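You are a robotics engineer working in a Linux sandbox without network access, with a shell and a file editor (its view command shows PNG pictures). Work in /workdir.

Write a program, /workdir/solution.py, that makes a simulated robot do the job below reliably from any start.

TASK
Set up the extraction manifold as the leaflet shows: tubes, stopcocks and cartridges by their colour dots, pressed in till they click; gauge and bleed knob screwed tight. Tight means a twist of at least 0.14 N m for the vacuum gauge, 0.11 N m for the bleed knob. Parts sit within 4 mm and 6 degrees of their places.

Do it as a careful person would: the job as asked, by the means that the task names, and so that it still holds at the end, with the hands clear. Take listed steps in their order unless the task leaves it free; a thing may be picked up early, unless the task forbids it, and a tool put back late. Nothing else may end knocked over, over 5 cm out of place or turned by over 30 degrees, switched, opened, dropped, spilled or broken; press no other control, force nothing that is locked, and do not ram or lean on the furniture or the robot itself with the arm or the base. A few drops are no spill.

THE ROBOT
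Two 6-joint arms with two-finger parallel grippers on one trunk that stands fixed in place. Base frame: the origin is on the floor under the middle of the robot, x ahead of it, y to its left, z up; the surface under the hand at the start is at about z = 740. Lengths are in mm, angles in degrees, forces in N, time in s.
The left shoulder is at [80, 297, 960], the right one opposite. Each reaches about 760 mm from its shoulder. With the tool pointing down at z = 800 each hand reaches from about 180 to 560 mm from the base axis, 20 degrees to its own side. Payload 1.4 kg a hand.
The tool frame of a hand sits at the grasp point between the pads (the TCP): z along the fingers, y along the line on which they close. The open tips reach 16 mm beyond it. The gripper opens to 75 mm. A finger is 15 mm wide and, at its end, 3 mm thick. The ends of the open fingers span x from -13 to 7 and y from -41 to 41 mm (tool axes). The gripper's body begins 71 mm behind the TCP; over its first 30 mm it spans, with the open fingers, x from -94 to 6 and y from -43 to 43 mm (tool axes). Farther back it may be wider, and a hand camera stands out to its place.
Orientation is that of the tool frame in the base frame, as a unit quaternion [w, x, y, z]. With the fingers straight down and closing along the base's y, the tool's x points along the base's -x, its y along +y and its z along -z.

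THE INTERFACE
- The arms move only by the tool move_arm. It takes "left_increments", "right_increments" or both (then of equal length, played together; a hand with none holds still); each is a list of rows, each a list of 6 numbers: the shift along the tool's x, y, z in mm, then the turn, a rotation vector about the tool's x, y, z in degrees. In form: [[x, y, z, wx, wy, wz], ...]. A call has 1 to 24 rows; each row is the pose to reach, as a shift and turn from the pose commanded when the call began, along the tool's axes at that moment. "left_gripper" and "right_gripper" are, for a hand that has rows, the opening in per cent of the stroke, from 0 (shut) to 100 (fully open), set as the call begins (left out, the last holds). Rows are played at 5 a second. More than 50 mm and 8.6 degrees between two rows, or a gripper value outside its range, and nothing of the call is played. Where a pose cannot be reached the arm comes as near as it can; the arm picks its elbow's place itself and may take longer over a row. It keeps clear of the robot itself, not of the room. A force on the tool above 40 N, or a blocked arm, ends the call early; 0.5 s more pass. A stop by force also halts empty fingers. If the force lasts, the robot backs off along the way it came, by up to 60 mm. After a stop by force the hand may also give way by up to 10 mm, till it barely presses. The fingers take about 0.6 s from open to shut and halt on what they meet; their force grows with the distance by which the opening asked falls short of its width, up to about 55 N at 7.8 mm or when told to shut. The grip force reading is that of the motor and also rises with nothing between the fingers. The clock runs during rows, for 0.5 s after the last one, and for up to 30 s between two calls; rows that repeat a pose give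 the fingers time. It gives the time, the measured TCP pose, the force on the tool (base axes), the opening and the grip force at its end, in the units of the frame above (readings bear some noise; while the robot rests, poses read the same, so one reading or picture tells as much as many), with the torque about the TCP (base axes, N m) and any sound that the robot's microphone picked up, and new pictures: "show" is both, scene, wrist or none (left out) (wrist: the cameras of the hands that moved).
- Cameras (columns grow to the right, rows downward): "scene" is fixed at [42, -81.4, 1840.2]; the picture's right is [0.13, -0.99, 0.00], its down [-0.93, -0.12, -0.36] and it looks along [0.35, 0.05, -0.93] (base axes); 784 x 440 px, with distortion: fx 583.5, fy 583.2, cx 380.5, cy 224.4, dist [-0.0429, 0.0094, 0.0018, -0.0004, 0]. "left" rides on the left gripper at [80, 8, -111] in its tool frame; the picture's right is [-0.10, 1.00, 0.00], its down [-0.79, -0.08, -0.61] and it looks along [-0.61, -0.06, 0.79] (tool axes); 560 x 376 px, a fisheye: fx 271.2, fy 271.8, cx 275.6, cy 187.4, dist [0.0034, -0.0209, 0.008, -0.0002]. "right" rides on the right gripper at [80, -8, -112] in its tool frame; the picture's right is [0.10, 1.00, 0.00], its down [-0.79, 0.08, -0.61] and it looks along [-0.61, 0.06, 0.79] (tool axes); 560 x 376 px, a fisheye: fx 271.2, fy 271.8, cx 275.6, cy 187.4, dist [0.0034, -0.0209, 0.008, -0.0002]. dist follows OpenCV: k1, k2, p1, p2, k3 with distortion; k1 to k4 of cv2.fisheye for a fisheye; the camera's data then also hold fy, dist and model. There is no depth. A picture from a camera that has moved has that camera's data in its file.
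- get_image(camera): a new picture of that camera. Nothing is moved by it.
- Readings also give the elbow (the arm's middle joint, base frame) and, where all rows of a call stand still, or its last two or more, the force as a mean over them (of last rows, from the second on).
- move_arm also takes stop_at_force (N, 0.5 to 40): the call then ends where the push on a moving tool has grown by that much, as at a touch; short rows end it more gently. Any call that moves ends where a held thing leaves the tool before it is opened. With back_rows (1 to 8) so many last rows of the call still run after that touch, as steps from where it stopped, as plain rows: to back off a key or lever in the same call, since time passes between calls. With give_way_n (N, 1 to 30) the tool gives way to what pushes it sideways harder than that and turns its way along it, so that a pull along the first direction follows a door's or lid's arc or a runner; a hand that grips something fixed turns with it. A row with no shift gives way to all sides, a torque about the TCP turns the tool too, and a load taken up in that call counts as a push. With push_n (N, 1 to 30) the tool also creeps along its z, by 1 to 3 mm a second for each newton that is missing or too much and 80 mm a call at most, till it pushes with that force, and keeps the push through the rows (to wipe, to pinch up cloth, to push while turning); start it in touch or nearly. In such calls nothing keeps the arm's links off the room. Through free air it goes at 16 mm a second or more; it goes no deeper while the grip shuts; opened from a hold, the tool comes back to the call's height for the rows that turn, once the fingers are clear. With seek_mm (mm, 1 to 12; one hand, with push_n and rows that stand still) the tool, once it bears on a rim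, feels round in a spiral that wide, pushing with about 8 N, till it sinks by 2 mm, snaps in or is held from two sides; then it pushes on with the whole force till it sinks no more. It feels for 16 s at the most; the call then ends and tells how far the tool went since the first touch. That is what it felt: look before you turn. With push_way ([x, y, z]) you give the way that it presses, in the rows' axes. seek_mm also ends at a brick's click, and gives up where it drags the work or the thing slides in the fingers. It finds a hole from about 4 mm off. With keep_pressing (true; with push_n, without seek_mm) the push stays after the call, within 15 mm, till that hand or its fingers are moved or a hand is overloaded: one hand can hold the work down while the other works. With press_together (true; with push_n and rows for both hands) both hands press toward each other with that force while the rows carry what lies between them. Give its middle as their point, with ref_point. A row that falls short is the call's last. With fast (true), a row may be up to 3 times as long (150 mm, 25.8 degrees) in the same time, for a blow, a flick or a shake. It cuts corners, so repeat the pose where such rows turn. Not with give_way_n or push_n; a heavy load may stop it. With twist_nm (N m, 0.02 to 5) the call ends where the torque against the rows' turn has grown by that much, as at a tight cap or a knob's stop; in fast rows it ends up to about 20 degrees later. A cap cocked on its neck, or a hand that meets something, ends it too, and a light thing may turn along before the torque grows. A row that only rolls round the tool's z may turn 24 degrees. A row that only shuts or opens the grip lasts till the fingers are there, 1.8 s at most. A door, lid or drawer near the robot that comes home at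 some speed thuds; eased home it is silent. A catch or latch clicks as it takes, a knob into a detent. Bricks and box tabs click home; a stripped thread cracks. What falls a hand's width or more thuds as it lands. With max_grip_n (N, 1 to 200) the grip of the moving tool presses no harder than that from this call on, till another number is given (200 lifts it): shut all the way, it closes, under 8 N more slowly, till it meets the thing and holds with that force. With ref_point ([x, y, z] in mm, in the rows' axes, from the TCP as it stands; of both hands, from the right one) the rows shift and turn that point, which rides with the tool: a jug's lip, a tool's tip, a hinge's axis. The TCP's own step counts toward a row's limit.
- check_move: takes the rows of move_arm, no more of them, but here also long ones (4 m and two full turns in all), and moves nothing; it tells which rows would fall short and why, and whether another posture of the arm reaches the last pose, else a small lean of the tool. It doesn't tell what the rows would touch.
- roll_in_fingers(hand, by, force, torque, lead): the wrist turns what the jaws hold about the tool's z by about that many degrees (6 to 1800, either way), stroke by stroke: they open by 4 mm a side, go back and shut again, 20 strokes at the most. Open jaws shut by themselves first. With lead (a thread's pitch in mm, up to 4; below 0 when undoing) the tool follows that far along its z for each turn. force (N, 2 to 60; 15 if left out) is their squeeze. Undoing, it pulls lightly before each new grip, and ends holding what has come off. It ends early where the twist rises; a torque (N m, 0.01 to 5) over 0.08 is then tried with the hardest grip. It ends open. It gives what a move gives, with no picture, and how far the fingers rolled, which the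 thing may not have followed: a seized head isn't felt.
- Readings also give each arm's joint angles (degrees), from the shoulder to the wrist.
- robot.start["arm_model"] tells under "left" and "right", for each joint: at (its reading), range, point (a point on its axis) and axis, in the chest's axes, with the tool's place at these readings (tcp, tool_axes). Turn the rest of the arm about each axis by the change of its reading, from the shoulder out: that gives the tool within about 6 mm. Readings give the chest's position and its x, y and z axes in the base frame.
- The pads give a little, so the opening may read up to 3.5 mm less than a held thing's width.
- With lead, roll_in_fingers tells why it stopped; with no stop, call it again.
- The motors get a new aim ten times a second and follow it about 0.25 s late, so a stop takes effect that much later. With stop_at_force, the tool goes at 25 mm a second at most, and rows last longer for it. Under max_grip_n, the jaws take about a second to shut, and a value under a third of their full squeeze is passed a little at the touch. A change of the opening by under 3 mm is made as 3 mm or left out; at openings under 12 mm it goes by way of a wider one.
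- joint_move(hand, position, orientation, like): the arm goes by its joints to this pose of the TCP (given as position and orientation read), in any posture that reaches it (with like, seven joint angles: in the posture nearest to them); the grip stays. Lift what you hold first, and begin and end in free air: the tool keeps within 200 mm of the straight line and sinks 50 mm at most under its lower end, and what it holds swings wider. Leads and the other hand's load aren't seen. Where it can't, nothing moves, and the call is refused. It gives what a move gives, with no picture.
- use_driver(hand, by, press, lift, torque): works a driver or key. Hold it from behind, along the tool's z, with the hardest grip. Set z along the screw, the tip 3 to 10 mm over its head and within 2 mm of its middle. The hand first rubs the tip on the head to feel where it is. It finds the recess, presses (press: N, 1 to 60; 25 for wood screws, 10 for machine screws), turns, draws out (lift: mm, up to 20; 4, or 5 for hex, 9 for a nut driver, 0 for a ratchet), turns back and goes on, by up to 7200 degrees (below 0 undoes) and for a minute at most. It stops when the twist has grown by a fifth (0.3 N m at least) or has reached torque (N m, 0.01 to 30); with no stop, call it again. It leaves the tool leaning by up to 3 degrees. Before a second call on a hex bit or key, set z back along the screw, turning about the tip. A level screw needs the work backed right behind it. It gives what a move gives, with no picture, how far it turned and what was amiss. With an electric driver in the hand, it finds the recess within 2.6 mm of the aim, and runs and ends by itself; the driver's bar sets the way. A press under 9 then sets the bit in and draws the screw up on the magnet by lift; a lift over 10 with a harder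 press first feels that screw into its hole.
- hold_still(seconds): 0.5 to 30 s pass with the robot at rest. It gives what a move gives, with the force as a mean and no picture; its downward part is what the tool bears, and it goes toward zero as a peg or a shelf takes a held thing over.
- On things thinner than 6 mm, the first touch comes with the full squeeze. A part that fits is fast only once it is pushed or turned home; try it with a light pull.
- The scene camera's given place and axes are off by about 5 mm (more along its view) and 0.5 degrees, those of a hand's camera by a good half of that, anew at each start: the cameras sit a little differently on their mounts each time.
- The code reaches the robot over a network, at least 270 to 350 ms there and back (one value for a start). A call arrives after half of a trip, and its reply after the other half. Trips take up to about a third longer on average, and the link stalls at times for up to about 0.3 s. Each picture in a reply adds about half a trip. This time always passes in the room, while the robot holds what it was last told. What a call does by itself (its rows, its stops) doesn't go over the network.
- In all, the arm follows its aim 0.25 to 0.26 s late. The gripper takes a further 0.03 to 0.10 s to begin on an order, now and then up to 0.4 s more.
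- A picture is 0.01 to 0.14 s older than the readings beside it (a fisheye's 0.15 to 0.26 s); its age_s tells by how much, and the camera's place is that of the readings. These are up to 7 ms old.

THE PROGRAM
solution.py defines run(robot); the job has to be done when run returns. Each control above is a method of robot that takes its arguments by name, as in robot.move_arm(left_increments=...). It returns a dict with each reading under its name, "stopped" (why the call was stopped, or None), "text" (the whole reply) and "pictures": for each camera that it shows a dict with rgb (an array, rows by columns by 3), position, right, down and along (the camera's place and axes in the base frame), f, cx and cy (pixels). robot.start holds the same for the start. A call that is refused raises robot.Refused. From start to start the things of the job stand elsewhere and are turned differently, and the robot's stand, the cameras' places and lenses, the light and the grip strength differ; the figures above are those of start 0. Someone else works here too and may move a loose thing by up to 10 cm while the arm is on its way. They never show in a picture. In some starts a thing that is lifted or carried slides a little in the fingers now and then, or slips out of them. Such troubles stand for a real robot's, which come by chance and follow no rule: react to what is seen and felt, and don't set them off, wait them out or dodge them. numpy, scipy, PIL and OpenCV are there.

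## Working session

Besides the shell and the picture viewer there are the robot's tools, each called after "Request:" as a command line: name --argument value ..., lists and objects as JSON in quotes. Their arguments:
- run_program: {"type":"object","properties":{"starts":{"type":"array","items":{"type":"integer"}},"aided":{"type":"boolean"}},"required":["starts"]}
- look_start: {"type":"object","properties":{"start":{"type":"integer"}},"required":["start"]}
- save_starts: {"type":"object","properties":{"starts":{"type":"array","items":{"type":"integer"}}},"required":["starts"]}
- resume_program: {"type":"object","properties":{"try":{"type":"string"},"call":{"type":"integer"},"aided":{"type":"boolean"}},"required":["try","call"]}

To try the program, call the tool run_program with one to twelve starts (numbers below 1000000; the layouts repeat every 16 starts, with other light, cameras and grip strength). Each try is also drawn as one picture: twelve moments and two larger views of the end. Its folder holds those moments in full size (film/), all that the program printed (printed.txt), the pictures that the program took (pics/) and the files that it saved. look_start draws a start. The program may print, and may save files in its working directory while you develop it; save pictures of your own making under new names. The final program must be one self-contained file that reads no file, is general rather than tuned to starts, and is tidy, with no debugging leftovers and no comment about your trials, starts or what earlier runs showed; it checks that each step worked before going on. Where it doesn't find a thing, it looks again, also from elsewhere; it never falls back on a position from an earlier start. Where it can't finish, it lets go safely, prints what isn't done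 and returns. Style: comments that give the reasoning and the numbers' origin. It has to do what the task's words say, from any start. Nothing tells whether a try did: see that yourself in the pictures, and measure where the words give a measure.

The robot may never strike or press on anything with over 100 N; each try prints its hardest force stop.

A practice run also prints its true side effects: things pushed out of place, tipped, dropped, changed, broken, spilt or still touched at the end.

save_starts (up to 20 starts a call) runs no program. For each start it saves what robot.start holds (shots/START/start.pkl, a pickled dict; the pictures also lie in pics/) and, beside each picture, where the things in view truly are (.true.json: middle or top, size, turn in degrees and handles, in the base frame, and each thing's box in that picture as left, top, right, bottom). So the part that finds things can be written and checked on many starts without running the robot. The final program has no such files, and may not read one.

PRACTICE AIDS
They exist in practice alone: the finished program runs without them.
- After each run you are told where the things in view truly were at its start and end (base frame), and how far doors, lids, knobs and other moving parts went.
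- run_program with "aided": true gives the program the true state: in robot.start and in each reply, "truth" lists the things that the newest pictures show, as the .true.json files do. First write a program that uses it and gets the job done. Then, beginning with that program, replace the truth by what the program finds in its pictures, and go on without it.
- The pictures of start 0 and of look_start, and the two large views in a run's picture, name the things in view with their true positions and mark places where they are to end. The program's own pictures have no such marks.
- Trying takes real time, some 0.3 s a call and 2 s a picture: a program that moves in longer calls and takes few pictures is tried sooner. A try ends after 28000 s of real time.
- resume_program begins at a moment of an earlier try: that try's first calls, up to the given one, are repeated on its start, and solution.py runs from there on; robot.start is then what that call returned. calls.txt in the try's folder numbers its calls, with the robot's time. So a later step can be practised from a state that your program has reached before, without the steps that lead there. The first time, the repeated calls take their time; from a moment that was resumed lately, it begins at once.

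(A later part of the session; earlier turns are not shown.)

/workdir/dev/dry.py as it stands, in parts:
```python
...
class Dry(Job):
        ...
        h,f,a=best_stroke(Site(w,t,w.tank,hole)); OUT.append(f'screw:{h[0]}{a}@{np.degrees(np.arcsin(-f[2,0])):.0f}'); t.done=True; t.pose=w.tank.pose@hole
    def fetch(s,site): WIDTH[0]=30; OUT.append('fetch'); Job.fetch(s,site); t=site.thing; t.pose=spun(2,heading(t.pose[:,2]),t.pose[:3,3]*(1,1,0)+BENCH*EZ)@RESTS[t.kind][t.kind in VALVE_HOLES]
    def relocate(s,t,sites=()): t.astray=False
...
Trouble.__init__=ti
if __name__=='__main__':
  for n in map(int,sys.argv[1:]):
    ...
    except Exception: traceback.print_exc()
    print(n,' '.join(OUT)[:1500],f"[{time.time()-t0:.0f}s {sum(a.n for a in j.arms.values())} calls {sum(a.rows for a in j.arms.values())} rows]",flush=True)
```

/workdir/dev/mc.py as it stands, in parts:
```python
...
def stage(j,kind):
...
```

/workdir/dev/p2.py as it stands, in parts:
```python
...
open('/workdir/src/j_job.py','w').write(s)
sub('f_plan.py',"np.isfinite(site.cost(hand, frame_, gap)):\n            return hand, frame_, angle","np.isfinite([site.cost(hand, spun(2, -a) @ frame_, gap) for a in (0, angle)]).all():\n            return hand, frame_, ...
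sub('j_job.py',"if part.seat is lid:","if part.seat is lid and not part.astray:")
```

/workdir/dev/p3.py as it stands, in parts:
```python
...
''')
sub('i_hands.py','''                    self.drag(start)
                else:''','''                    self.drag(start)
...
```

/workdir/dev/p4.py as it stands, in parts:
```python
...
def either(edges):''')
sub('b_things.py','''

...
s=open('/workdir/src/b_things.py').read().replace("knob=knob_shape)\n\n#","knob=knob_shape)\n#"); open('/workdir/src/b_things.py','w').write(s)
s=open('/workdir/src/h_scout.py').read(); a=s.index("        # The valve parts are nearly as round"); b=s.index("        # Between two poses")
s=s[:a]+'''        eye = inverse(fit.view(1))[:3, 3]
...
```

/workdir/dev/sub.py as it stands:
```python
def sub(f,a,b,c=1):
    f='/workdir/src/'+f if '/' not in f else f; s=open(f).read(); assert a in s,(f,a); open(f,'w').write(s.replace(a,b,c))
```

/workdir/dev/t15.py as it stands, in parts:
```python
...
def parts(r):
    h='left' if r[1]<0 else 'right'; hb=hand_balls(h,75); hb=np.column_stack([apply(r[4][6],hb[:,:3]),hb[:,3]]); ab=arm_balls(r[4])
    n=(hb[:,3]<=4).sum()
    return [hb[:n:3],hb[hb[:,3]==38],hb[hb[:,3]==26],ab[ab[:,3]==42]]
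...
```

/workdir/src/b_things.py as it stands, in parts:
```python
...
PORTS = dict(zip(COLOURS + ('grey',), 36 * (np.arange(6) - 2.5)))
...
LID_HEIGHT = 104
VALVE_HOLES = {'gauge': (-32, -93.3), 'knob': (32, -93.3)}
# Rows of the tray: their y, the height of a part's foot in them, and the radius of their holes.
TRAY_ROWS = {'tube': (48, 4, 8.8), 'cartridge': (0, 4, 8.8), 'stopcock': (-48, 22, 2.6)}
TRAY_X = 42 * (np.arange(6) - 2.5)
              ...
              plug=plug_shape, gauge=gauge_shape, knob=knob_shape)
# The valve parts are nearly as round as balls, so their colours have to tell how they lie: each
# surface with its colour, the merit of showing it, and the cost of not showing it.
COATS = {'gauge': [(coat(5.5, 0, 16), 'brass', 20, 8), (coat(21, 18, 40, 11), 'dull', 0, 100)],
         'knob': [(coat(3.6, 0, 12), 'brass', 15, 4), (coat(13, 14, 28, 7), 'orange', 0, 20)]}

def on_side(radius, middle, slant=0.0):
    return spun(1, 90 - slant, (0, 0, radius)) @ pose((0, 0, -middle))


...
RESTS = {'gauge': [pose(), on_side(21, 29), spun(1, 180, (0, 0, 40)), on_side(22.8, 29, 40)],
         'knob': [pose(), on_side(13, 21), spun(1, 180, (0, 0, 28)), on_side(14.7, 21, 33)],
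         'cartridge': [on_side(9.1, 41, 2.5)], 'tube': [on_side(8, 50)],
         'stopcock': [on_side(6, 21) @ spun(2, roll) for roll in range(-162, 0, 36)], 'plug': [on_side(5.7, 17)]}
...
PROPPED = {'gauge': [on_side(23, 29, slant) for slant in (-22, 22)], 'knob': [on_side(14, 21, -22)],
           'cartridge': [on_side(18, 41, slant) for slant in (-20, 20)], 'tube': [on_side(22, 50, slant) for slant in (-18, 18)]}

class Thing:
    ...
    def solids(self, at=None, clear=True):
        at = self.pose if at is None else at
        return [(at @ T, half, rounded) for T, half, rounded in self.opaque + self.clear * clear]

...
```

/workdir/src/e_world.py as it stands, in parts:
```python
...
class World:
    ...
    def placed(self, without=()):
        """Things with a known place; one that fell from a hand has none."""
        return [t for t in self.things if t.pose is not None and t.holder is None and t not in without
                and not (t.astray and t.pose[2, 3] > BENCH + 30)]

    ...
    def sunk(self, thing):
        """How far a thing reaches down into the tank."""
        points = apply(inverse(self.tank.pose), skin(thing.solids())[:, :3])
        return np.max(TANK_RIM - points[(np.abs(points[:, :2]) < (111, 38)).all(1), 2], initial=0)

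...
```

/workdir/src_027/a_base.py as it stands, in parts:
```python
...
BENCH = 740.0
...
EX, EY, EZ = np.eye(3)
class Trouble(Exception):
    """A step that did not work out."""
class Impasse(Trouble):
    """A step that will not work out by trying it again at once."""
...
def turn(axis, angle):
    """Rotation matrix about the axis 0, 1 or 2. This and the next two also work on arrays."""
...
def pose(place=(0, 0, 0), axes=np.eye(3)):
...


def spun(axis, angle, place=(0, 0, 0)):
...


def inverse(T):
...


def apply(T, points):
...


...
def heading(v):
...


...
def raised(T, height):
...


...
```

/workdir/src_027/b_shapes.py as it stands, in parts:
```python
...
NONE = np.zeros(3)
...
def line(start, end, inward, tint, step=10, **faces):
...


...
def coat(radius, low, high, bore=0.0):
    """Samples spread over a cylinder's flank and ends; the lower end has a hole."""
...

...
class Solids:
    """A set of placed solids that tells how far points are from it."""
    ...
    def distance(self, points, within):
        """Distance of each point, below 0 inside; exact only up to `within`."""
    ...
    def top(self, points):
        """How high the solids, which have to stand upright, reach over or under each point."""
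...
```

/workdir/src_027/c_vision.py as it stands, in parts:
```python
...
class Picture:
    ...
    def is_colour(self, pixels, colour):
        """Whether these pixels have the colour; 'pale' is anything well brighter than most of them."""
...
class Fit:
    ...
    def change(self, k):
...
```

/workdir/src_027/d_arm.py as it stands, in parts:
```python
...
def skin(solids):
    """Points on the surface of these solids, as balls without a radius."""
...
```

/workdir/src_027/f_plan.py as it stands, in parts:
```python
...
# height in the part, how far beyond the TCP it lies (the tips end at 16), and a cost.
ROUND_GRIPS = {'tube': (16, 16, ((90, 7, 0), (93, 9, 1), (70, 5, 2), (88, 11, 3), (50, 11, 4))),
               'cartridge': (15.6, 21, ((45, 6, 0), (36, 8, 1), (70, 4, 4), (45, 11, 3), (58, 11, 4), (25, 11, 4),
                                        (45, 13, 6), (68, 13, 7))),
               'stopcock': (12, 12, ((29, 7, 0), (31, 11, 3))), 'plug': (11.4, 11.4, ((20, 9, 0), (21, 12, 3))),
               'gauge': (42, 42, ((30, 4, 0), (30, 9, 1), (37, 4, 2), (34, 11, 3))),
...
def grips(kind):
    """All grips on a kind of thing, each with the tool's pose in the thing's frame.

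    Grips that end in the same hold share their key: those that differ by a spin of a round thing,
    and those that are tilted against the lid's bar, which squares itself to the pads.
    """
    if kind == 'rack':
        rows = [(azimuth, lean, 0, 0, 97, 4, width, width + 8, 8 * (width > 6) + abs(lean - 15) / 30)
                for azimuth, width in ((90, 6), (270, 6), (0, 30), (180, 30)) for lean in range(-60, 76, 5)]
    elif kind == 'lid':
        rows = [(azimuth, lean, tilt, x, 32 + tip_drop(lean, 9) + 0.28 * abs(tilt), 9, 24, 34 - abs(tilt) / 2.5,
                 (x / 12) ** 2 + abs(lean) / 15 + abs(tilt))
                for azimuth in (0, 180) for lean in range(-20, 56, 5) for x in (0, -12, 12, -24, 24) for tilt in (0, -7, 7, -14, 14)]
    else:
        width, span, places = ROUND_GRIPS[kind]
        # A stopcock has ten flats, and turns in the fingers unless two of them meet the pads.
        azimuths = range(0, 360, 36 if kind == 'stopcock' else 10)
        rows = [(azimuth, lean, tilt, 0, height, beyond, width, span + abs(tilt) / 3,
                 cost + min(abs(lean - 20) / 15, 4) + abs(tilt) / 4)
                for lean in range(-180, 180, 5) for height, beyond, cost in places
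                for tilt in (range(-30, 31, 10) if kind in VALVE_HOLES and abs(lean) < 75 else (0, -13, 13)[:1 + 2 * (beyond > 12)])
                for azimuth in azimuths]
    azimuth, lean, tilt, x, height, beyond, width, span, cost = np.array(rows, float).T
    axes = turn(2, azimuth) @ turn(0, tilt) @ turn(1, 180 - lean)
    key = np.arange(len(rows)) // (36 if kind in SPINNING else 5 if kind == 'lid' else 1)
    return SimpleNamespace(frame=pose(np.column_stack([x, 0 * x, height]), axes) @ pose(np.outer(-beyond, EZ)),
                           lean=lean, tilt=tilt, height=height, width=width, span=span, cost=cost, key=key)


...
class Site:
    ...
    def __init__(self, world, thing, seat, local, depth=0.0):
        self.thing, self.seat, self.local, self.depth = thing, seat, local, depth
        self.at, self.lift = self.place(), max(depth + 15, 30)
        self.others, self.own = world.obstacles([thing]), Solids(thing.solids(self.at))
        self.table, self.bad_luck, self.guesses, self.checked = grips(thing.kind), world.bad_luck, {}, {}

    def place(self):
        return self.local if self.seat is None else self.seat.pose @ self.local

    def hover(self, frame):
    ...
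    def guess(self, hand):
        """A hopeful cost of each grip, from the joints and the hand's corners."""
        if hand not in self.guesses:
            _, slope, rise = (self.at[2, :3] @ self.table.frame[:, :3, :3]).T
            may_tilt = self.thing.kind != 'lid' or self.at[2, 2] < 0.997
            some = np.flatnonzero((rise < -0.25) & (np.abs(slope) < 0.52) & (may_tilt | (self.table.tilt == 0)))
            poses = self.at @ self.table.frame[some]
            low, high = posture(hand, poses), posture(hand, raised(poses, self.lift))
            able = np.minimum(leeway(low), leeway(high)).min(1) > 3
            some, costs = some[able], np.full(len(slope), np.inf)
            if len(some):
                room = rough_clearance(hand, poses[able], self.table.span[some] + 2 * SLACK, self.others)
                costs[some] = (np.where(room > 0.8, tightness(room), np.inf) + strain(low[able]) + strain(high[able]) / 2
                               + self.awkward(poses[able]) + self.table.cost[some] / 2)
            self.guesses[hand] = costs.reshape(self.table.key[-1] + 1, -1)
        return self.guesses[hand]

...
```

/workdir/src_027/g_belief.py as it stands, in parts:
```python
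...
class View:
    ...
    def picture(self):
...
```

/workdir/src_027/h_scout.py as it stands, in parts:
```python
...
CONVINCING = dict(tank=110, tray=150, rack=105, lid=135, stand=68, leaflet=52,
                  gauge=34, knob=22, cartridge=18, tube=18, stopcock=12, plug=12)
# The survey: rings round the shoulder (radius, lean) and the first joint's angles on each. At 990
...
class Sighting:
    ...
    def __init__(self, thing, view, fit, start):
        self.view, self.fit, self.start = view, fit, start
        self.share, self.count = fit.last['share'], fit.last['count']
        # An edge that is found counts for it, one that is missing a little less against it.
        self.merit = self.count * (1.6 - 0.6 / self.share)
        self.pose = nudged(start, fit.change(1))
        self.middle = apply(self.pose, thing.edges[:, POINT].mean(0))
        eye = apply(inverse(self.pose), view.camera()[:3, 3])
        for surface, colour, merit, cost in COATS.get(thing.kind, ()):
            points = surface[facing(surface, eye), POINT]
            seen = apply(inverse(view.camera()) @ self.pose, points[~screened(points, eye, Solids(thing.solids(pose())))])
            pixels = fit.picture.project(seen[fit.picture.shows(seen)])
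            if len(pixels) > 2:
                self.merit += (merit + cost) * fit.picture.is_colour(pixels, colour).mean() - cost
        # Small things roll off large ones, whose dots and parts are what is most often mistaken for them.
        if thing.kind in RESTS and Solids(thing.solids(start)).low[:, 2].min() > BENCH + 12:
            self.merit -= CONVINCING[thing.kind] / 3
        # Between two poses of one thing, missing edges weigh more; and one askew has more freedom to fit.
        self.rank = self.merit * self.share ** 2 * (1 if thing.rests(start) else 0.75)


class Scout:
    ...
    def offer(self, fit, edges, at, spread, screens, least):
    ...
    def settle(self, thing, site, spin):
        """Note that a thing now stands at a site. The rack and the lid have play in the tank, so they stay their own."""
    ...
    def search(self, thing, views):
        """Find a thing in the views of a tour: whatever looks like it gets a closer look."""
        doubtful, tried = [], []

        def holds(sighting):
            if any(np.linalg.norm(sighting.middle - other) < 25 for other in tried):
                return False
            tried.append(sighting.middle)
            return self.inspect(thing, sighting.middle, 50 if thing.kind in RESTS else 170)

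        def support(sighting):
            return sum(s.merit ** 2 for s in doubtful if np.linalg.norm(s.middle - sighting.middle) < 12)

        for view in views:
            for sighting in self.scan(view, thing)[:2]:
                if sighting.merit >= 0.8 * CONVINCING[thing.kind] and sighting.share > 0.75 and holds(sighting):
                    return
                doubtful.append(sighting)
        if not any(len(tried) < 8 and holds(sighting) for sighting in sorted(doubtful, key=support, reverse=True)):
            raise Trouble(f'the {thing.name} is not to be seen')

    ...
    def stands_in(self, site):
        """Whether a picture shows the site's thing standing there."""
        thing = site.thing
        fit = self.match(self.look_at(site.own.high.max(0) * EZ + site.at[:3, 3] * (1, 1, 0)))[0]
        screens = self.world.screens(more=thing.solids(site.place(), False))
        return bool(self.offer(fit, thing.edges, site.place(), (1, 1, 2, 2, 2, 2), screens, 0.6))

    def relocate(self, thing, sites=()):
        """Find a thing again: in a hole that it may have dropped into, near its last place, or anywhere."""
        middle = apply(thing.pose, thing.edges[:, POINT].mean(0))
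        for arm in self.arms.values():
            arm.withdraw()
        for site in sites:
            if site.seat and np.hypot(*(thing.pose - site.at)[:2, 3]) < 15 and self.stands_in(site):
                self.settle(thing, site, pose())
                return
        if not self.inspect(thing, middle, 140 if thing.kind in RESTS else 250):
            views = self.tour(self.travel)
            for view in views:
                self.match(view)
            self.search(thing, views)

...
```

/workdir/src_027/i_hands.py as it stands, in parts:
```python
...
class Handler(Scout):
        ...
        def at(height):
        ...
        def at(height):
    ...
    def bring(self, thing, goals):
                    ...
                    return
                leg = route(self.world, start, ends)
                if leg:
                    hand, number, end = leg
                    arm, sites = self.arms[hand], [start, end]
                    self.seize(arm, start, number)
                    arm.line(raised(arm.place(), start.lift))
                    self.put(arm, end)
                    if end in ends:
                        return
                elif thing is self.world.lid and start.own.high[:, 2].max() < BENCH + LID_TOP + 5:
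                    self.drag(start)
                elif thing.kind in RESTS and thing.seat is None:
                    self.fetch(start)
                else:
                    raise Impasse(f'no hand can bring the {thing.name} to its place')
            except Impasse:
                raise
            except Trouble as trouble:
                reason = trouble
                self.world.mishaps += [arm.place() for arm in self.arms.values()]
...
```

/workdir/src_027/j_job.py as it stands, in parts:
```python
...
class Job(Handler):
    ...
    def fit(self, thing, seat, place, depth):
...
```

View /workdir/v/a.png

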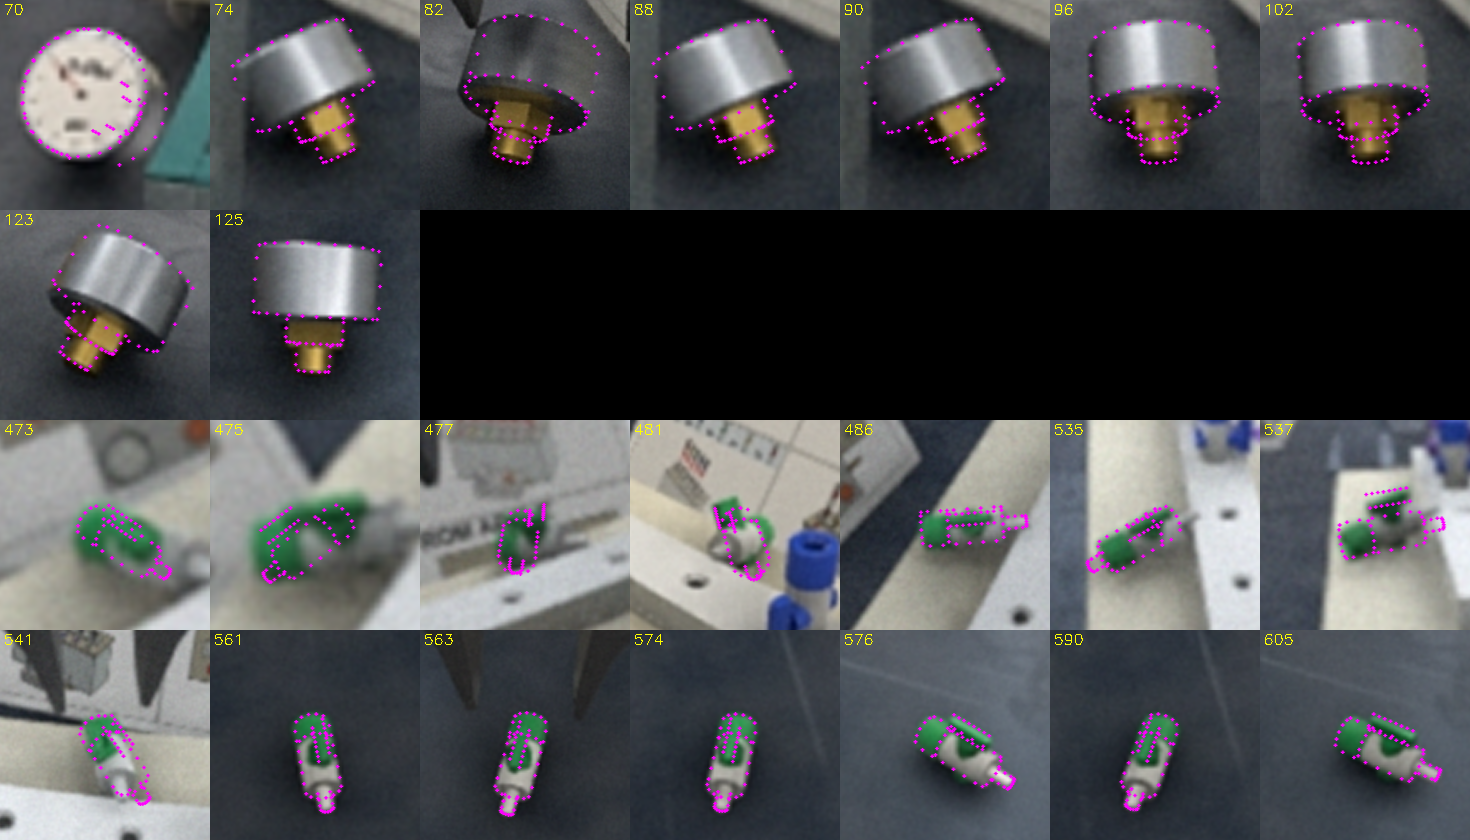

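```bash
cd /workdir/dev; cat > e1.py <<'EOF'
from sub import sub
sub('b_things.py',"""# The valve parts are nearly as round as balls, so their colours have to tell how they lie: each
# surface with its colour, the merit of showing it, and the cost of not showing it.""","""# Stubby parts have much the same outline in several poses, so their colours have to tell how they lie:
# each surface with its colour (None for the part's own), the merit of showing it, and the cost of not.""")
sub('b_things.py',"""(coat(13, 14, 28, 7), 'orange', 0, 20)]}""","""(coat(13, 14, 28, 7), 'orange', 0, 20)],
         'stopcock': [(coat(5.9, 26, 35), None, 0, 20), (line((0, -13, 11), (0, -13, 25), EY, NONE, 2, least=-1), None, 5, 8)]}""")
sub('b_things.py',"""for slant in (-18, 18)]}""","""for slant in (-18, 18)],
           'stopcock': [on_side(11, 21, slant) @ spun(2, roll) for slant in (-20, 20) for roll in (-162, -90, -18)],
           'plug': [on_side(9, 17, slant) for slant in (-20, 20)]}""")
sub('h_scout.py',"fit.picture.is_colour(pixels, colour).mean()","fit.picture.is_colour(pixels, colour or thing.colour).mean()")
sub('h_scout.py',"stopcock=12, plug=12)","stopcock=20, plug=16)")
sub('h_scout.py',"raise Trouble(f'the {thing.name} is not to be seen')","raise Impasse(f'the {thing.name} is not to be seen')")
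sub('f_plan.py',"""(88, 11, 3), (50, 11, 4))),""","""(88, 11, 3), (50, 11, 4), (75, 13, 6))),""")
sub('f_plan.py',"""               'stopcock': (12, 12, ((29, 7, 0), (31, 11, 3))), 'plug': (11.4, 11.4, ((20, 9, 0), (21, 12, 3))),""","""               'stopcock': (12, 12, ((29, 7, 0), (31, 11, 3), (24, 14, 6), (23, 16, 9))),
               'plug': (11.4, 11.4, ((20, 9, 0), (21, 12, 3), (17, 14, 6), (17, 16, 9))),""")
sub('f_plan.py',"""        # A stopcock has ten flats, and turns in the fingers unless two of them meet the pads.
        azimuths = range(0, 360, 36 if kind == 'stopcock' else 10)
""","""        # A stopcock has ten flats, and may turn in the fingers unless two of them meet the pads. Lying on
        # one of them, it offers only its corners to the shallow grips that keep the tips off the bench.
""")
sub('f_plan.py',"""                for azimuth in azimuths]""","""                for azimuth in (range(18 * (beyond > 12), 360, 36) if kind == 'stopcock' else range(0, 360, 10))]""")
sub('f_plan.py',"lean=lean, tilt=tilt, height=height, width","lean=lean, tilt=tilt, height=height, firm=beyond <= 12, width")
sub('f_plan.py',"""        self.table, self.bad_luck, self.guesses, self.checked = grips(thing.kind), world.bad_luck, {}, {}
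""","""        self.table, self.bad_luck, self.guesses, self.checked = grips(thing.kind), world.bad_luck, {}, {}
        self.usable = self.table.firm | (seat is not world.lid)
        if thing is world.lid and self.at[2, 2] > 0.997:
            self.usable = self.table.tilt == 0
""")
sub('f_plan.py',"""            may_tilt = self.thing.kind != 'lid' or self.at[2, 2] < 0.997
            some = np.flatnonzero((rise < -0.25) & (np.abs(slope) < 0.52) & (may_tilt | (self.table.tilt == 0)))""","""            some = np.flatnonzero((rise < -0.25) & (np.abs(slope) < 0.52) & self.usable)""")
sub('h_scout.py','''        """Whether a picture shows the site's thing standing there."""''','''        """Whether a picture shows the site's thing standing there; if so it is noted, turned as it is seen."""''')
sub('h_scout.py',"""        return bool(self.offer(fit, thing.edges, site.place(), (1, 1, 2, 2, 2, 2), screens, 0.6))""","""        number = self.offer(fit, thing.edges, site.place(), (1, 1, 2, 2, 2, 12 if thing.kind in RESTS else 2), screens, 0.6)
        if number:
            self.settle(thing, site, spun(2, fit.change(number)[5]))
        return bool(number)""")
sub('h_scout.py',"""and self.stands_in(site):
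                self.settle(thing, site, pose())
""","""and self.stands_in(site):
""")
sub('i_hands.py',"""                    if end in ends:
                        return
""","""                    if end in ends:
                        return
                    # A stopcock that was held by its corners may have turned, so it is looked at again.
                    thing.astray = thing.kind == 'stopcock' and not start.table.firm[number]
""")
EOF
python e1.py; cat > md.py <<'EOF'
# md.py kind reps [layouts]: dry planner on things dropped along their carry
from dry import *
import dry, mc
dry.VERB=0
def case(n,kind,rep):
    rng=np.random.default_rng(100*n+rep); j=Dry(n); w=j.world; T=w.tank.pose
    mc.stage(j,kind if kind in('gauge','knob','tube') else 'lid')
    order=[w.plug]+[t for k in('stopcock','cartridge') for t in sorted(w.parts[k],key=lambda t:-PORTS[t.colour])]
    t=getattr(w,kind) if kind not in TRAY_ROWS else w.parts[kind][rng.integers(5)]
    if t in order:
        w.lid.pose=raised(T,LID_HEIGHT); w.lid.done=True
        for o in order[:order.index(t)]: o.pose=w.lid.pose@pose((PORTS[o.colour or 'grey'],0,62 if o.kind=='cartridge' else 35)); o.seat=w.lid; o.done=True
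    if kind=='tube':
        for o in w.parts['tube']:
            if PORTS[o.colour]>PORTS[t.colour]: o.pose=w.rack.pose@pose((PORTS[o.colour],0,4)); o.seat=w.rack; o.done=True
    goal=apply(T,(*VALVE_HOLES[kind],0) if kind in VALVE_HOLES else (PORTS[t.colour or 'grey'],0,0))
    others=Solids([s for o in w.placed([t]) for s in o.solids()]); large=Solids([s for o in w.placed([w.leaflet]) if o.kind not in RESTS for s in o.solids(clear=False)])
    for _ in range(300):
        p=(t.pose[:3,3]+(goal-t.pose[:3,3])*rng.uniform(.2,1)+rng.normal(0,55,3) if not MOVE else t.pose[:3,3]+turn(2,rng.uniform(0,360))@EX*rng.uniform(50,100)); p[2]=large.top(p[None])[0]
        R=RESTS[kind][rng.integers(len(RESTS[kind]))]; P=spun(2,rng.uniform(0,360),p)@R; pts=skin(t.solids(raised(P,3)))[:,:3]
        if MOVE and (p[2]>BENCH or (np.abs(apply(inverse(T),p)[:2])<(118,45)).all()): continue
        if others.distance(pts,10).min()>.5 and pts[:,0].min()>178: break
    t.pose=P; t.seat=None; t.depth=0 if p[2]==BENCH else w.sunk(t); return j,t,p
MOVE=sys.argv[1][0]=='+'
if __name__=='__main__':
  kind=sys.argv[1].strip('+'); bad=tot=0
  for n in list(map(int,sys.argv[3:])) or range(16):
    for rep in range(int(sys.argv[2])):
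        j,t,p=case(n,kind,rep); w=j.world; OUT.clear(); t0=time.time(); h=heading(t.pose[:,2]); up=t.pose[2,2]; loc=apply(inverse(w.tank.pose),p)
        try: (j.fit_valve if kind in VALVE_HOLES else j.fit_tube if kind=='tube' else j.fit_on_lid)(t); ok=True
        except (Trouble,AssertionError): ok=False
        tot+=1; bad+=not ok
        print('ok ' if ok else 'BAD',n,rep,p,'tank',loc[:2],f'h{h:.0f}^{up:.1f}',' '.join(OUT)[-130:],f'{time.time()-t0:.0f}s',flush=True)
  print('SUM',kind,bad,tot)
EOF
export OMP_NUM_THREADS=1; (timeout 550 python md.py stopcock 2 > /tmp/m1.txt 2>&1 &); timeout 280 python md.py tube 2 > /tmp/m2.txt 2>&1;  timeout 200 python md.py plug 1 > /tmp/m3.txt 2>&1; sleep 15; cat /tmp/m1.txt /tmp/m2.txt /tmp/m3.txt | tr -s ' ' | tr -d '.' | cut -c1-170
```

```text
BAD 0 0 [ 444 -114 874] tank [ 27 -30] h-49^00 fetch fetch fetch fetch fetch fetch fetch fetch fetch fetch !gave up on the green stopcock: it takes too many stops! 22s
BAD 0 1 [396 18 740] tank [-109 -66] h48^00 fetch fetch fetch fetch fetch fetch fetch fetch fetch fetch !gave up on the purple stopcock: it takes too many stops! 20s
BAD 1 0 [403 86 740] tank [-174 9] h-145^00 fetch fetch fetch fetch fetch fetch fetch fetch fetch fetch !gave up on the red stopcock: it takes too many stops! 22s
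BAD 1 1 [378 119 770] tank [-209 -14] h-28^00 fetch fetch fetch fetch fetch fetch fetch fetch fetch fetch !gave up on the blue stopcock: it takes too many stops! 20s
BAD 2 0 [431 44 740] tank [-151 -56] h-162^00 fetch fetch fetch fetch fetch fetch fetch fetch fetch fetch !gave up on the yellow stopcock: it takes too many stops! 25s
BAD 2 1 [339 -42 740] tank [ -54 -138] h-173^00 fetch fetch fetch fetch fetch fetch fetch fetch fetch fetch !gave up on the blue stopcock: it takes too many stops! 24s
BAD 3 0 [524 63 770] tank [-174 -6] h-61^00 fetch fetch fetch fetch fetch fetch fetch fetch fetch fetch !gave up on the yellow stopcock: it takes too many stops! 21s
ok 3 1 [415 55 740] tank [-167 -115] h-96^00 sto:r-50t-13(24)>tray sto:r25 3s
BAD 4 0 [560 161 740] tank [-155 51] h56^00 fetch fetch fetch fetch fetch fetch fetch fetch fetch fetch !gave up on the red stopcock: it takes too many stops! 25s
BAD 4 1 [553 30 874] tank [-24 45] h-31^00 fetch fetch fetch fetch fetch fetch fetch fetch fetch fetch !gave up on the purple stopcock: it takes too many stops! 18s
BAD 5 0 [407 52 740] tank [-145 -17] h-64^00 fetch fetch fetch fetch fetch fetch fetch fetch fetch fetch !gave up on the red stopcock: it takes too many stops! 21s
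BAD 5 1 [413 -28 886] tank [-66 -2] h-2^00 fetch fetch fetch fetch fetch fetch fetch fetch fetch fetch !gave up on the green stopcock: it takes too many stops! 20s
BAD 6 0 [379 98 740] tank [-268 -115] h-14^00 fetch fetch fetch fetch fetch fetch fetch fetch fetch fetch !gave up on the blue stopcock: it takes too many stops! 21s
BAD 6 1 [452 126 770] tank [-299 -44] h-144^00 fetch fetch fetch fetch fetch fetch fetch fetch fetch fetch !gave up on the blue stopcock: it takes too many stops! 24s
BAD 7 0 [387 163 770] tank [-281 -38] h34^00 fetch fetch fetch fetch fetch fetch fetch fetch fetch fetch !gave up on the blue stopcock: it takes too many stops! 19s
BAD 7 1 [ 452 -137 874] tank [16 38] h108^00 fetch fetch fetch fetch fetch fetch fetch fetch fetch fetch !gave up on the yellow stopcock: it takes too many stops! 19s
BAD 8 0 [553 -43 740] tank [-134 4] h-8^00 fetch !no hand gets at the yellow stopcock! 2s
ok 0 0 [450 77 770] tank [-162 -7] h-154^00 tub:l40(18) 2s
ok 0 1 [414 72 770] tank [-161 -43] h163^00 tub:l-65(15)>tray tub:l15 8s
ok 1 0 [390 143 770] tank [-232 -0] h-167^00 tub:l-90>bench[470 332]^0 tub:l55(15)>tray tub:r25 9s
ok 1 1 [476 43 740] tank [-126 78] h88^00 tub:l55(16)>tray tub:l30 5s
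ok 2 0 [420 110 740] tank [-215 -76] h96^00 tub:l-90(15)>bench[365 118]^0 tub:l55(18) 5s
ok 2 1 [411 58 740] tank [-162 -78] h-70^00 tub:r-100(18)>bench[398 65]^0 tub:r60(22) 8s
BAD 3 0 [645 96 740] tank [-205 115] h7^00 fetch !no hand gets at the green tube! 2s
ok 3 1 [363 23 740] tank [-134 -167] h65^00 tub:l-90>bench[ 365 -118]^0 tub:r55(19) 5s
BAD 4 0 [589 91 740] tank [-85 80] h56^00 fetch !no hand gets at the blue tube! 2s
ok 4 1 [537 160 740] tank [-153 27] h-146^00 tub:l-95(18)>bench[295 -65]^0 tub:r75>tray tub:l20 8s
ok 5 0 [491 80 770] tank [-182 63] h-22^00 tub:r120(20)>bench[ 390 -403]^0 tub:r55(19) 6s
ok 5 1 [384 74 740] tank [-165 -42] h135^00 tub:r75(14)>tray tub:l20 5s
ok 6 0 [522 -20 740] tank [-156 31] h-6^00 tub:l115(19)>bench[270 73]^0 tub:l75>tray tub:r45 9s
ok 6 1 [ 606 -154 740] tank [-25 120] h61^00 tub:r125(17)>bench[270 -73]^0 tub:r75>tray tub:r45 9s
ok 7 0 [438 122 740] tank [-242 13] h34^00 tub:l75(15)>tray tub:l35 6s
ok 7 1 [524 137 740] tank [-260 99] h21^00 tub:l95(15)>bench[435 77]^0 tub:l55(18) 4s
BAD 8 0 [570 188 770] tank [-365 5] h-169^00 fetch fetch fetch fetch fetch fetch fetch fetch fetch fetch !gave up on the green tube: it takes too many stops! 46s
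ok 8 1 [572 194 770] tank [-372 6] h78^00 tub:l75(20)>tray tub:r40 6s
ok 9 0 [544 55 740] tank [-157 44] h143^00 tub:l-55t-13(20)>tray tub:r35 5s
ok 9 1 [505 42 740] tank [-149 3] h34^00 tub:l95(15)>bench[340 -25]^0 tub:r55(22) 8s
ok 10 0 [525 171 770] tank [-198 -25] h-9^00 tub:r140t-13(24)>bench[ 400 -370]^0 tub:r55(18) 6s
ok 10 1 [522 167 770] tank [-194 -28] h96^00 tub:l-70(20)>tray tub:l30 4s
ok 11 0 [551 152 770] tank [-174 7] h155^00 tub:l-65(16)>tray tub:l40 7s
ok 11 1 [594 153 740] tank [-171 50] h50^00 fetch tub:l70>tray tub:l45 11s
BAD 12 0 [548 -98 770] tank [-15 68] h81^00 fetch !no hand gets at the blue tube! 3s
ok 12 1 [494 31 770] tank [-146 20] h-158^00 tub:l-60t-13(25)>tray tub:l30 7s
ok 13 0 [468 226 770] tank [-152 24] h178^00 tub:l-75(26)>tray tub:l10 5s
BAD 13 1 [500 272 740] tank [-195 61] h95^00 fetch !no hand gets at the green tube! 3s
ok 14 0 [639 99 740] tank [-169 149] h151^00 fetch tub:r75>tray tub:l45 8s
ok 14 1 [473 99 770] tank [-187 -16] h79^00 tub:r125t13(19)>bench[355 40]^0 tub:l55(19) 5s
ok 15 0 [486 154 740] tank [-336 84] h-117^00 tub:l60(15)>tray tub:r5 5s
ok 15 1 [386 -22 740] tank [-157 -10] h-163^00 tub:l55(18) 1s
SUM tube 5 32
ok 0 0 [435 -66 874] tank [-22 -35] h-67^00 plu:r90(14)>bench[256 -15]^0 plu:r75 3s
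ok 1 0 [ 409 -100 886] tank [12 2] h-9^00 plu:r90>bench[235 -32]^0 plu:r75(15) 3s
ok 2 0 [ 453 -186 886] tank [76 -8] h133^00 plu:r70(18) 0s
BAD 3 0 [ 460 -128 772] tank [ 17 -71] h-89^00 fetch !no hand gets at the plug! 3s
ok 4 0 [319 188 740] tank [-179 -191] h120^00 plu:l-90>bench[295 -17]^0 plu:r75 3s
BAD 5 0 [ 349 -123 772] tank [ 35 -56] h89^00 there is no free way for the arm! fetch !there is no free way for the arm! !gave up on the plug: there is no free way for th
ok 6 0 [ 452 -129 874] tank [-44 -35] h-91^00 plu:r60(18)>tray plu:r10 4s
ok 7 0 [302 20 740] tank [-134 -118] h-32^00 plu:l110(17)>bench[256 15]^0 plu:l85(16)>bench[250 -8]^0 plu:r75(15) 5s
ok 8 0 [ 507 -100 874] tank [-74 -37] h-28^00 plu:r105(17)>bench[340 -98]^0 plu:r75 3s
ok 9 0 [307 35 770] tank [-164 -195] h-85^00 plu:l75 1s
ok 10 0 [473 88 740] tank [-114 -73] h-170^00 plu:l-45(20)>tray plu:r35 3s
ok 11 0 [494 -26 772] tank [ -1 -65] h-125^00 fetch plu:r-90>bench[325 17]^0 plu:l75 6s
ok 12 0 [ 444 -161 874] tank [ 44 -38] h117^00 plu:r90>bench[ 398 -300]^0 plu:r75 3s
ok 13 0 [560 54 740] tank [29 98] h-141^00 fetch plu:l75(16) 4s
BAD 14 0 [623 -32 740] tank [-40 117] h95^00 fetch !no hand gets at the plug! 2s
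ok 15 0 [ 294 -338 740] tank [162 -93] h-61^00 plu:r75(16) 1s
SUM plug 3 16
```

```bash
cd /workdir/dev; pkill -f md.py; cat > e1.py <<'EOF'
from sub import sub
sub('f_plan.py',"(24, 14, 6), (23, 16, 9))),","(24, 14, 6), (23, 16, 9), (32, 14, 10), (31, 16, 13))),")
EOF
python e1.py; sed -i 's/@RESTS\[t.kind\]\[t.kind in VALVE_HOLES\]/@RESTS[t.kind][np.random.randint(len(RESTS[t.kind]))]/' dry.py; export OMP_NUM_THREADS=1; (timeout 300 python md.py stopcock 2 0 1 2 3 4 5 6 7 > /tmp/m1.txt 2>&1 &); timeout 300 python md.py stopcock 2 8 9 10 11 12 13 14 15 > /tmp/m2.txt 2>&1; sleep 25; cat /tmp/m1.txt /tmp/m2.txt | tr -s ' ' | tr -d '.' | sed 's/\(fetch \)\{4,\}/fetch* /' | cut -c1-150
```

```text
ok 0 0 [ 444 -114 874] tank [ 27 -30] h-49^00 fetch fetch sto:l60(18)>tray sto:l30 11s
ok 0 1 [396 18 740] tank [-109 -66] h48^00 fetch fetch fetch sto:l-40t13(30)>tray sto:r20 14s
ok 1 0 [403 86 740] tank [-174 9] h-145^00 fetch sto:l-55t13(24)>tray sto:l20 9s
ok 1 1 [378 119 770] tank [-209 -14] h-28^00 fetch fetch sto:l90t13(17)>bench[426 357]^0 sto:l-40t-13(42)>tray sto:r15 13s
ok 2 0 [431 44 740] tank [-151 -56] h-162^00 sto:l60t-13(21)>tray sto:l30 4s
ok 2 1 [339 -42 740] tank [ -54 -138] h-173^00 sto:l65t-13(22)>tray sto:r40 4s
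ok 3 0 [524 63 770] tank [-174 -6] h-61^00 fetch sto:l65t-13(20)>tray sto:r25 7s
ok 3 1 [415 55 740] tank [-167 -115] h-96^00 sto:r-50t-13(24)>tray sto:r25 4s
BAD 4 0 [560 161 740] tank [-155 51] h56^00 fetch* !gave up on the red stopcock: it takes too many stops! 32s
ok 4 1 [553 30 874] tank [-24 45] h-31^00 fetch sto:l65t13(22)>tray sto:l35 6s
BAD 5 0 [407 52 740] tank [-145 -17] h-64^00 fetch* !gave up on the red stopcock: it takes too many stops! 33s
ok 5 1 [413 -28 886] tank [-66 -2] h-2^00 fetch sto:r65t-13(18)>tray sto:l25 12s
BAD 8 0 [553 -43 740] tank [-134 4] h-8^00 fetch !no hand gets at the yellow stopcock! 3s
ok 8 1 [603 32 740] tank [-212 49] h-168^00 fetch sto:r65t13(20)>tray sto:r20 6s
ok 9 0 [411 128 770] tank [-245 -81] h179^00 fetch sto:l-45(18)>tray sto:r20 8s
ok 9 1 [476 68 740] tank [-178 -23] h62^00 sto:l50t-13(22)>tray sto:l30 4s
ok 10 0 [596 187 740] tank [-217 45] h69^00 fetch sto:l60t13(23)>tray sto:l40 9s
ok 10 1 [396 239 740] tank [-261 -156] h72^00 fetch sto:l65t-13(23)>tray sto:l35 7s
ok 11 0 [553 146 770] tank [-168 9] h-161^00 fetch sto:l65t-13(20)>tray sto:r35 7s
ok 11 1 [427 210 770] tank [-242 -111] h-161^00 sto:l-30(19)>tray sto:l45 4s
ok 12 0 [417 110 740] tank [-228 -54] h130^00 sto:l-55(19)>tray sto:l25 4s
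ok 12 1 [474 -18 886] tank [-99 -2] h-149^00 sto:l55(19)>tray sto:r25 4s
ok 13 0 [402 183 874] tank [-117 -45] h178^00 sto:l-25(15)>tray sto:l20 3s
BAD 13 1 [388 145 740] tank [-80 -64] h-38^00 fetch !no hand gets at the yellow stopcock! 3s
ok 14 0 [604 122 740] tank [-195 116] h-19^00 fetch* sto:l65t-13(18)>tray sto:r25 19s
ok 14 1 [414 -16 740] tank [-80 -88] h-141^00 fetch* sto:r-45(22)>tray sto:l20>tray sto:r25 18s
ok 15 0 [427 201 740] tank [-381 23] h-117^00 fetch sto:l-45(19)>tray sto:r15 8s
ok 15 1 [354 -24 740] tank [-154 -43] h143^00 fetch* sto:r65t13(25)>tray sto:r-5 21s
SUM stopcock 2 16
```

```bash
cd /workdir; pgrep -af python | head; ls; ls dev runs | head -150; wc -l src/*.py; nproc
```

```text
9075 timeout 300 python md.py stopcock 2 0 1 2 3 4 5 6 7
dev
pics
runs
shots
solution.py
src
src_023
src_024
src_026
src_027
start0
v
dev:
ba0.py
ba1.pkl
ba1.py
ba2.py
bag.py
bodyrows.pkl
cams4.pkl
ck.py
dry.py
ds.pkl
e1.py
e2.py
ed.py
err.pkl
ex1.py
ex2.py
ex3.py
ex4.py
full0.pkl
full1.pkl
full10.pkl
full11.pkl
full12.pkl
full13.pkl
full14.pkl
full15.pkl
full2.pkl
full3.pkl
full4.pkl
full5.pkl
full6.pkl
full7.pkl
full8.pkl
full9.pkl
harness.py
hv.py
inf12.pkl
inf3.pkl
inf33.pkl
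inf34.pkl
inf36.pkl
inf38.pkl
inf39.pkl
inf41.pkl
inf42.pkl
inf43.pkl
inf46.pkl
inf5.pkl
kin.py
lay.py
lay0.pkl
lay1.pkl
lay10.pkl
lay11.pkl
lay12.pkl
lay13.pkl
lay14.pkl
lay15.pkl
lay2.pkl
lay3.pkl
lay4.pkl
lay5.pkl
lay6.pkl
lay7.pkl
lay8.pkl
lay9.pkl
lg.py
lib.py
lk.py
logrobot.py
m1.py
m2.py
mc.py
mc_cartridge.txt
mc_gauge.txt
mc_knob.txt
mc_lid.txt
mc_rack.txt
md.py
mk.sh
mo.py
o1.txt
o2.txt
obs0.pkl
obs1.pkl
ov.sh
p1.py
p2.py
p3.py
p4.py
pl.py
rec12.pkl
rec3.pkl
rec33.pkl
rec34.pkl
rec36.pkl
rec38.pkl
rec39.pkl
rec41.pkl
rec42.pkl
rec43.pkl
rec46.pkl
rec5.pkl
rp.py
src_old1
st.sh
sub.py
t1.py
t10.py
t11.py
t12.py
t13.py
t14.py
t15.py
t16.py
t17.py
t18.py
t19.py
t2.py
t20.py
t21.py
t22.py
t23.py
t24.py
t25.py
t26.py
t27.py
t3.py
t30.py
t31.py
t32.py
t33.py
t34.py
t35.py
t4.py
t40.py
t41.py
t42.py
t43.py
t44.py
t45.py
t46.py
t47.py
t5.py
t50.py
t51.py
t52.py
t53.py
   103 src/a_base.py
   149 src/b_shapes.py
   172 src/b_things.py
   320 src/c_vision.py
   144 src/d_arm.py
    77 src/e_world.py
   450 src/f_plan.py
   274 src/g_belief.py
   349 src/h_scout.py
   238 src/i_hands.py
   188 src/j_job.py
  2464 total
2
```

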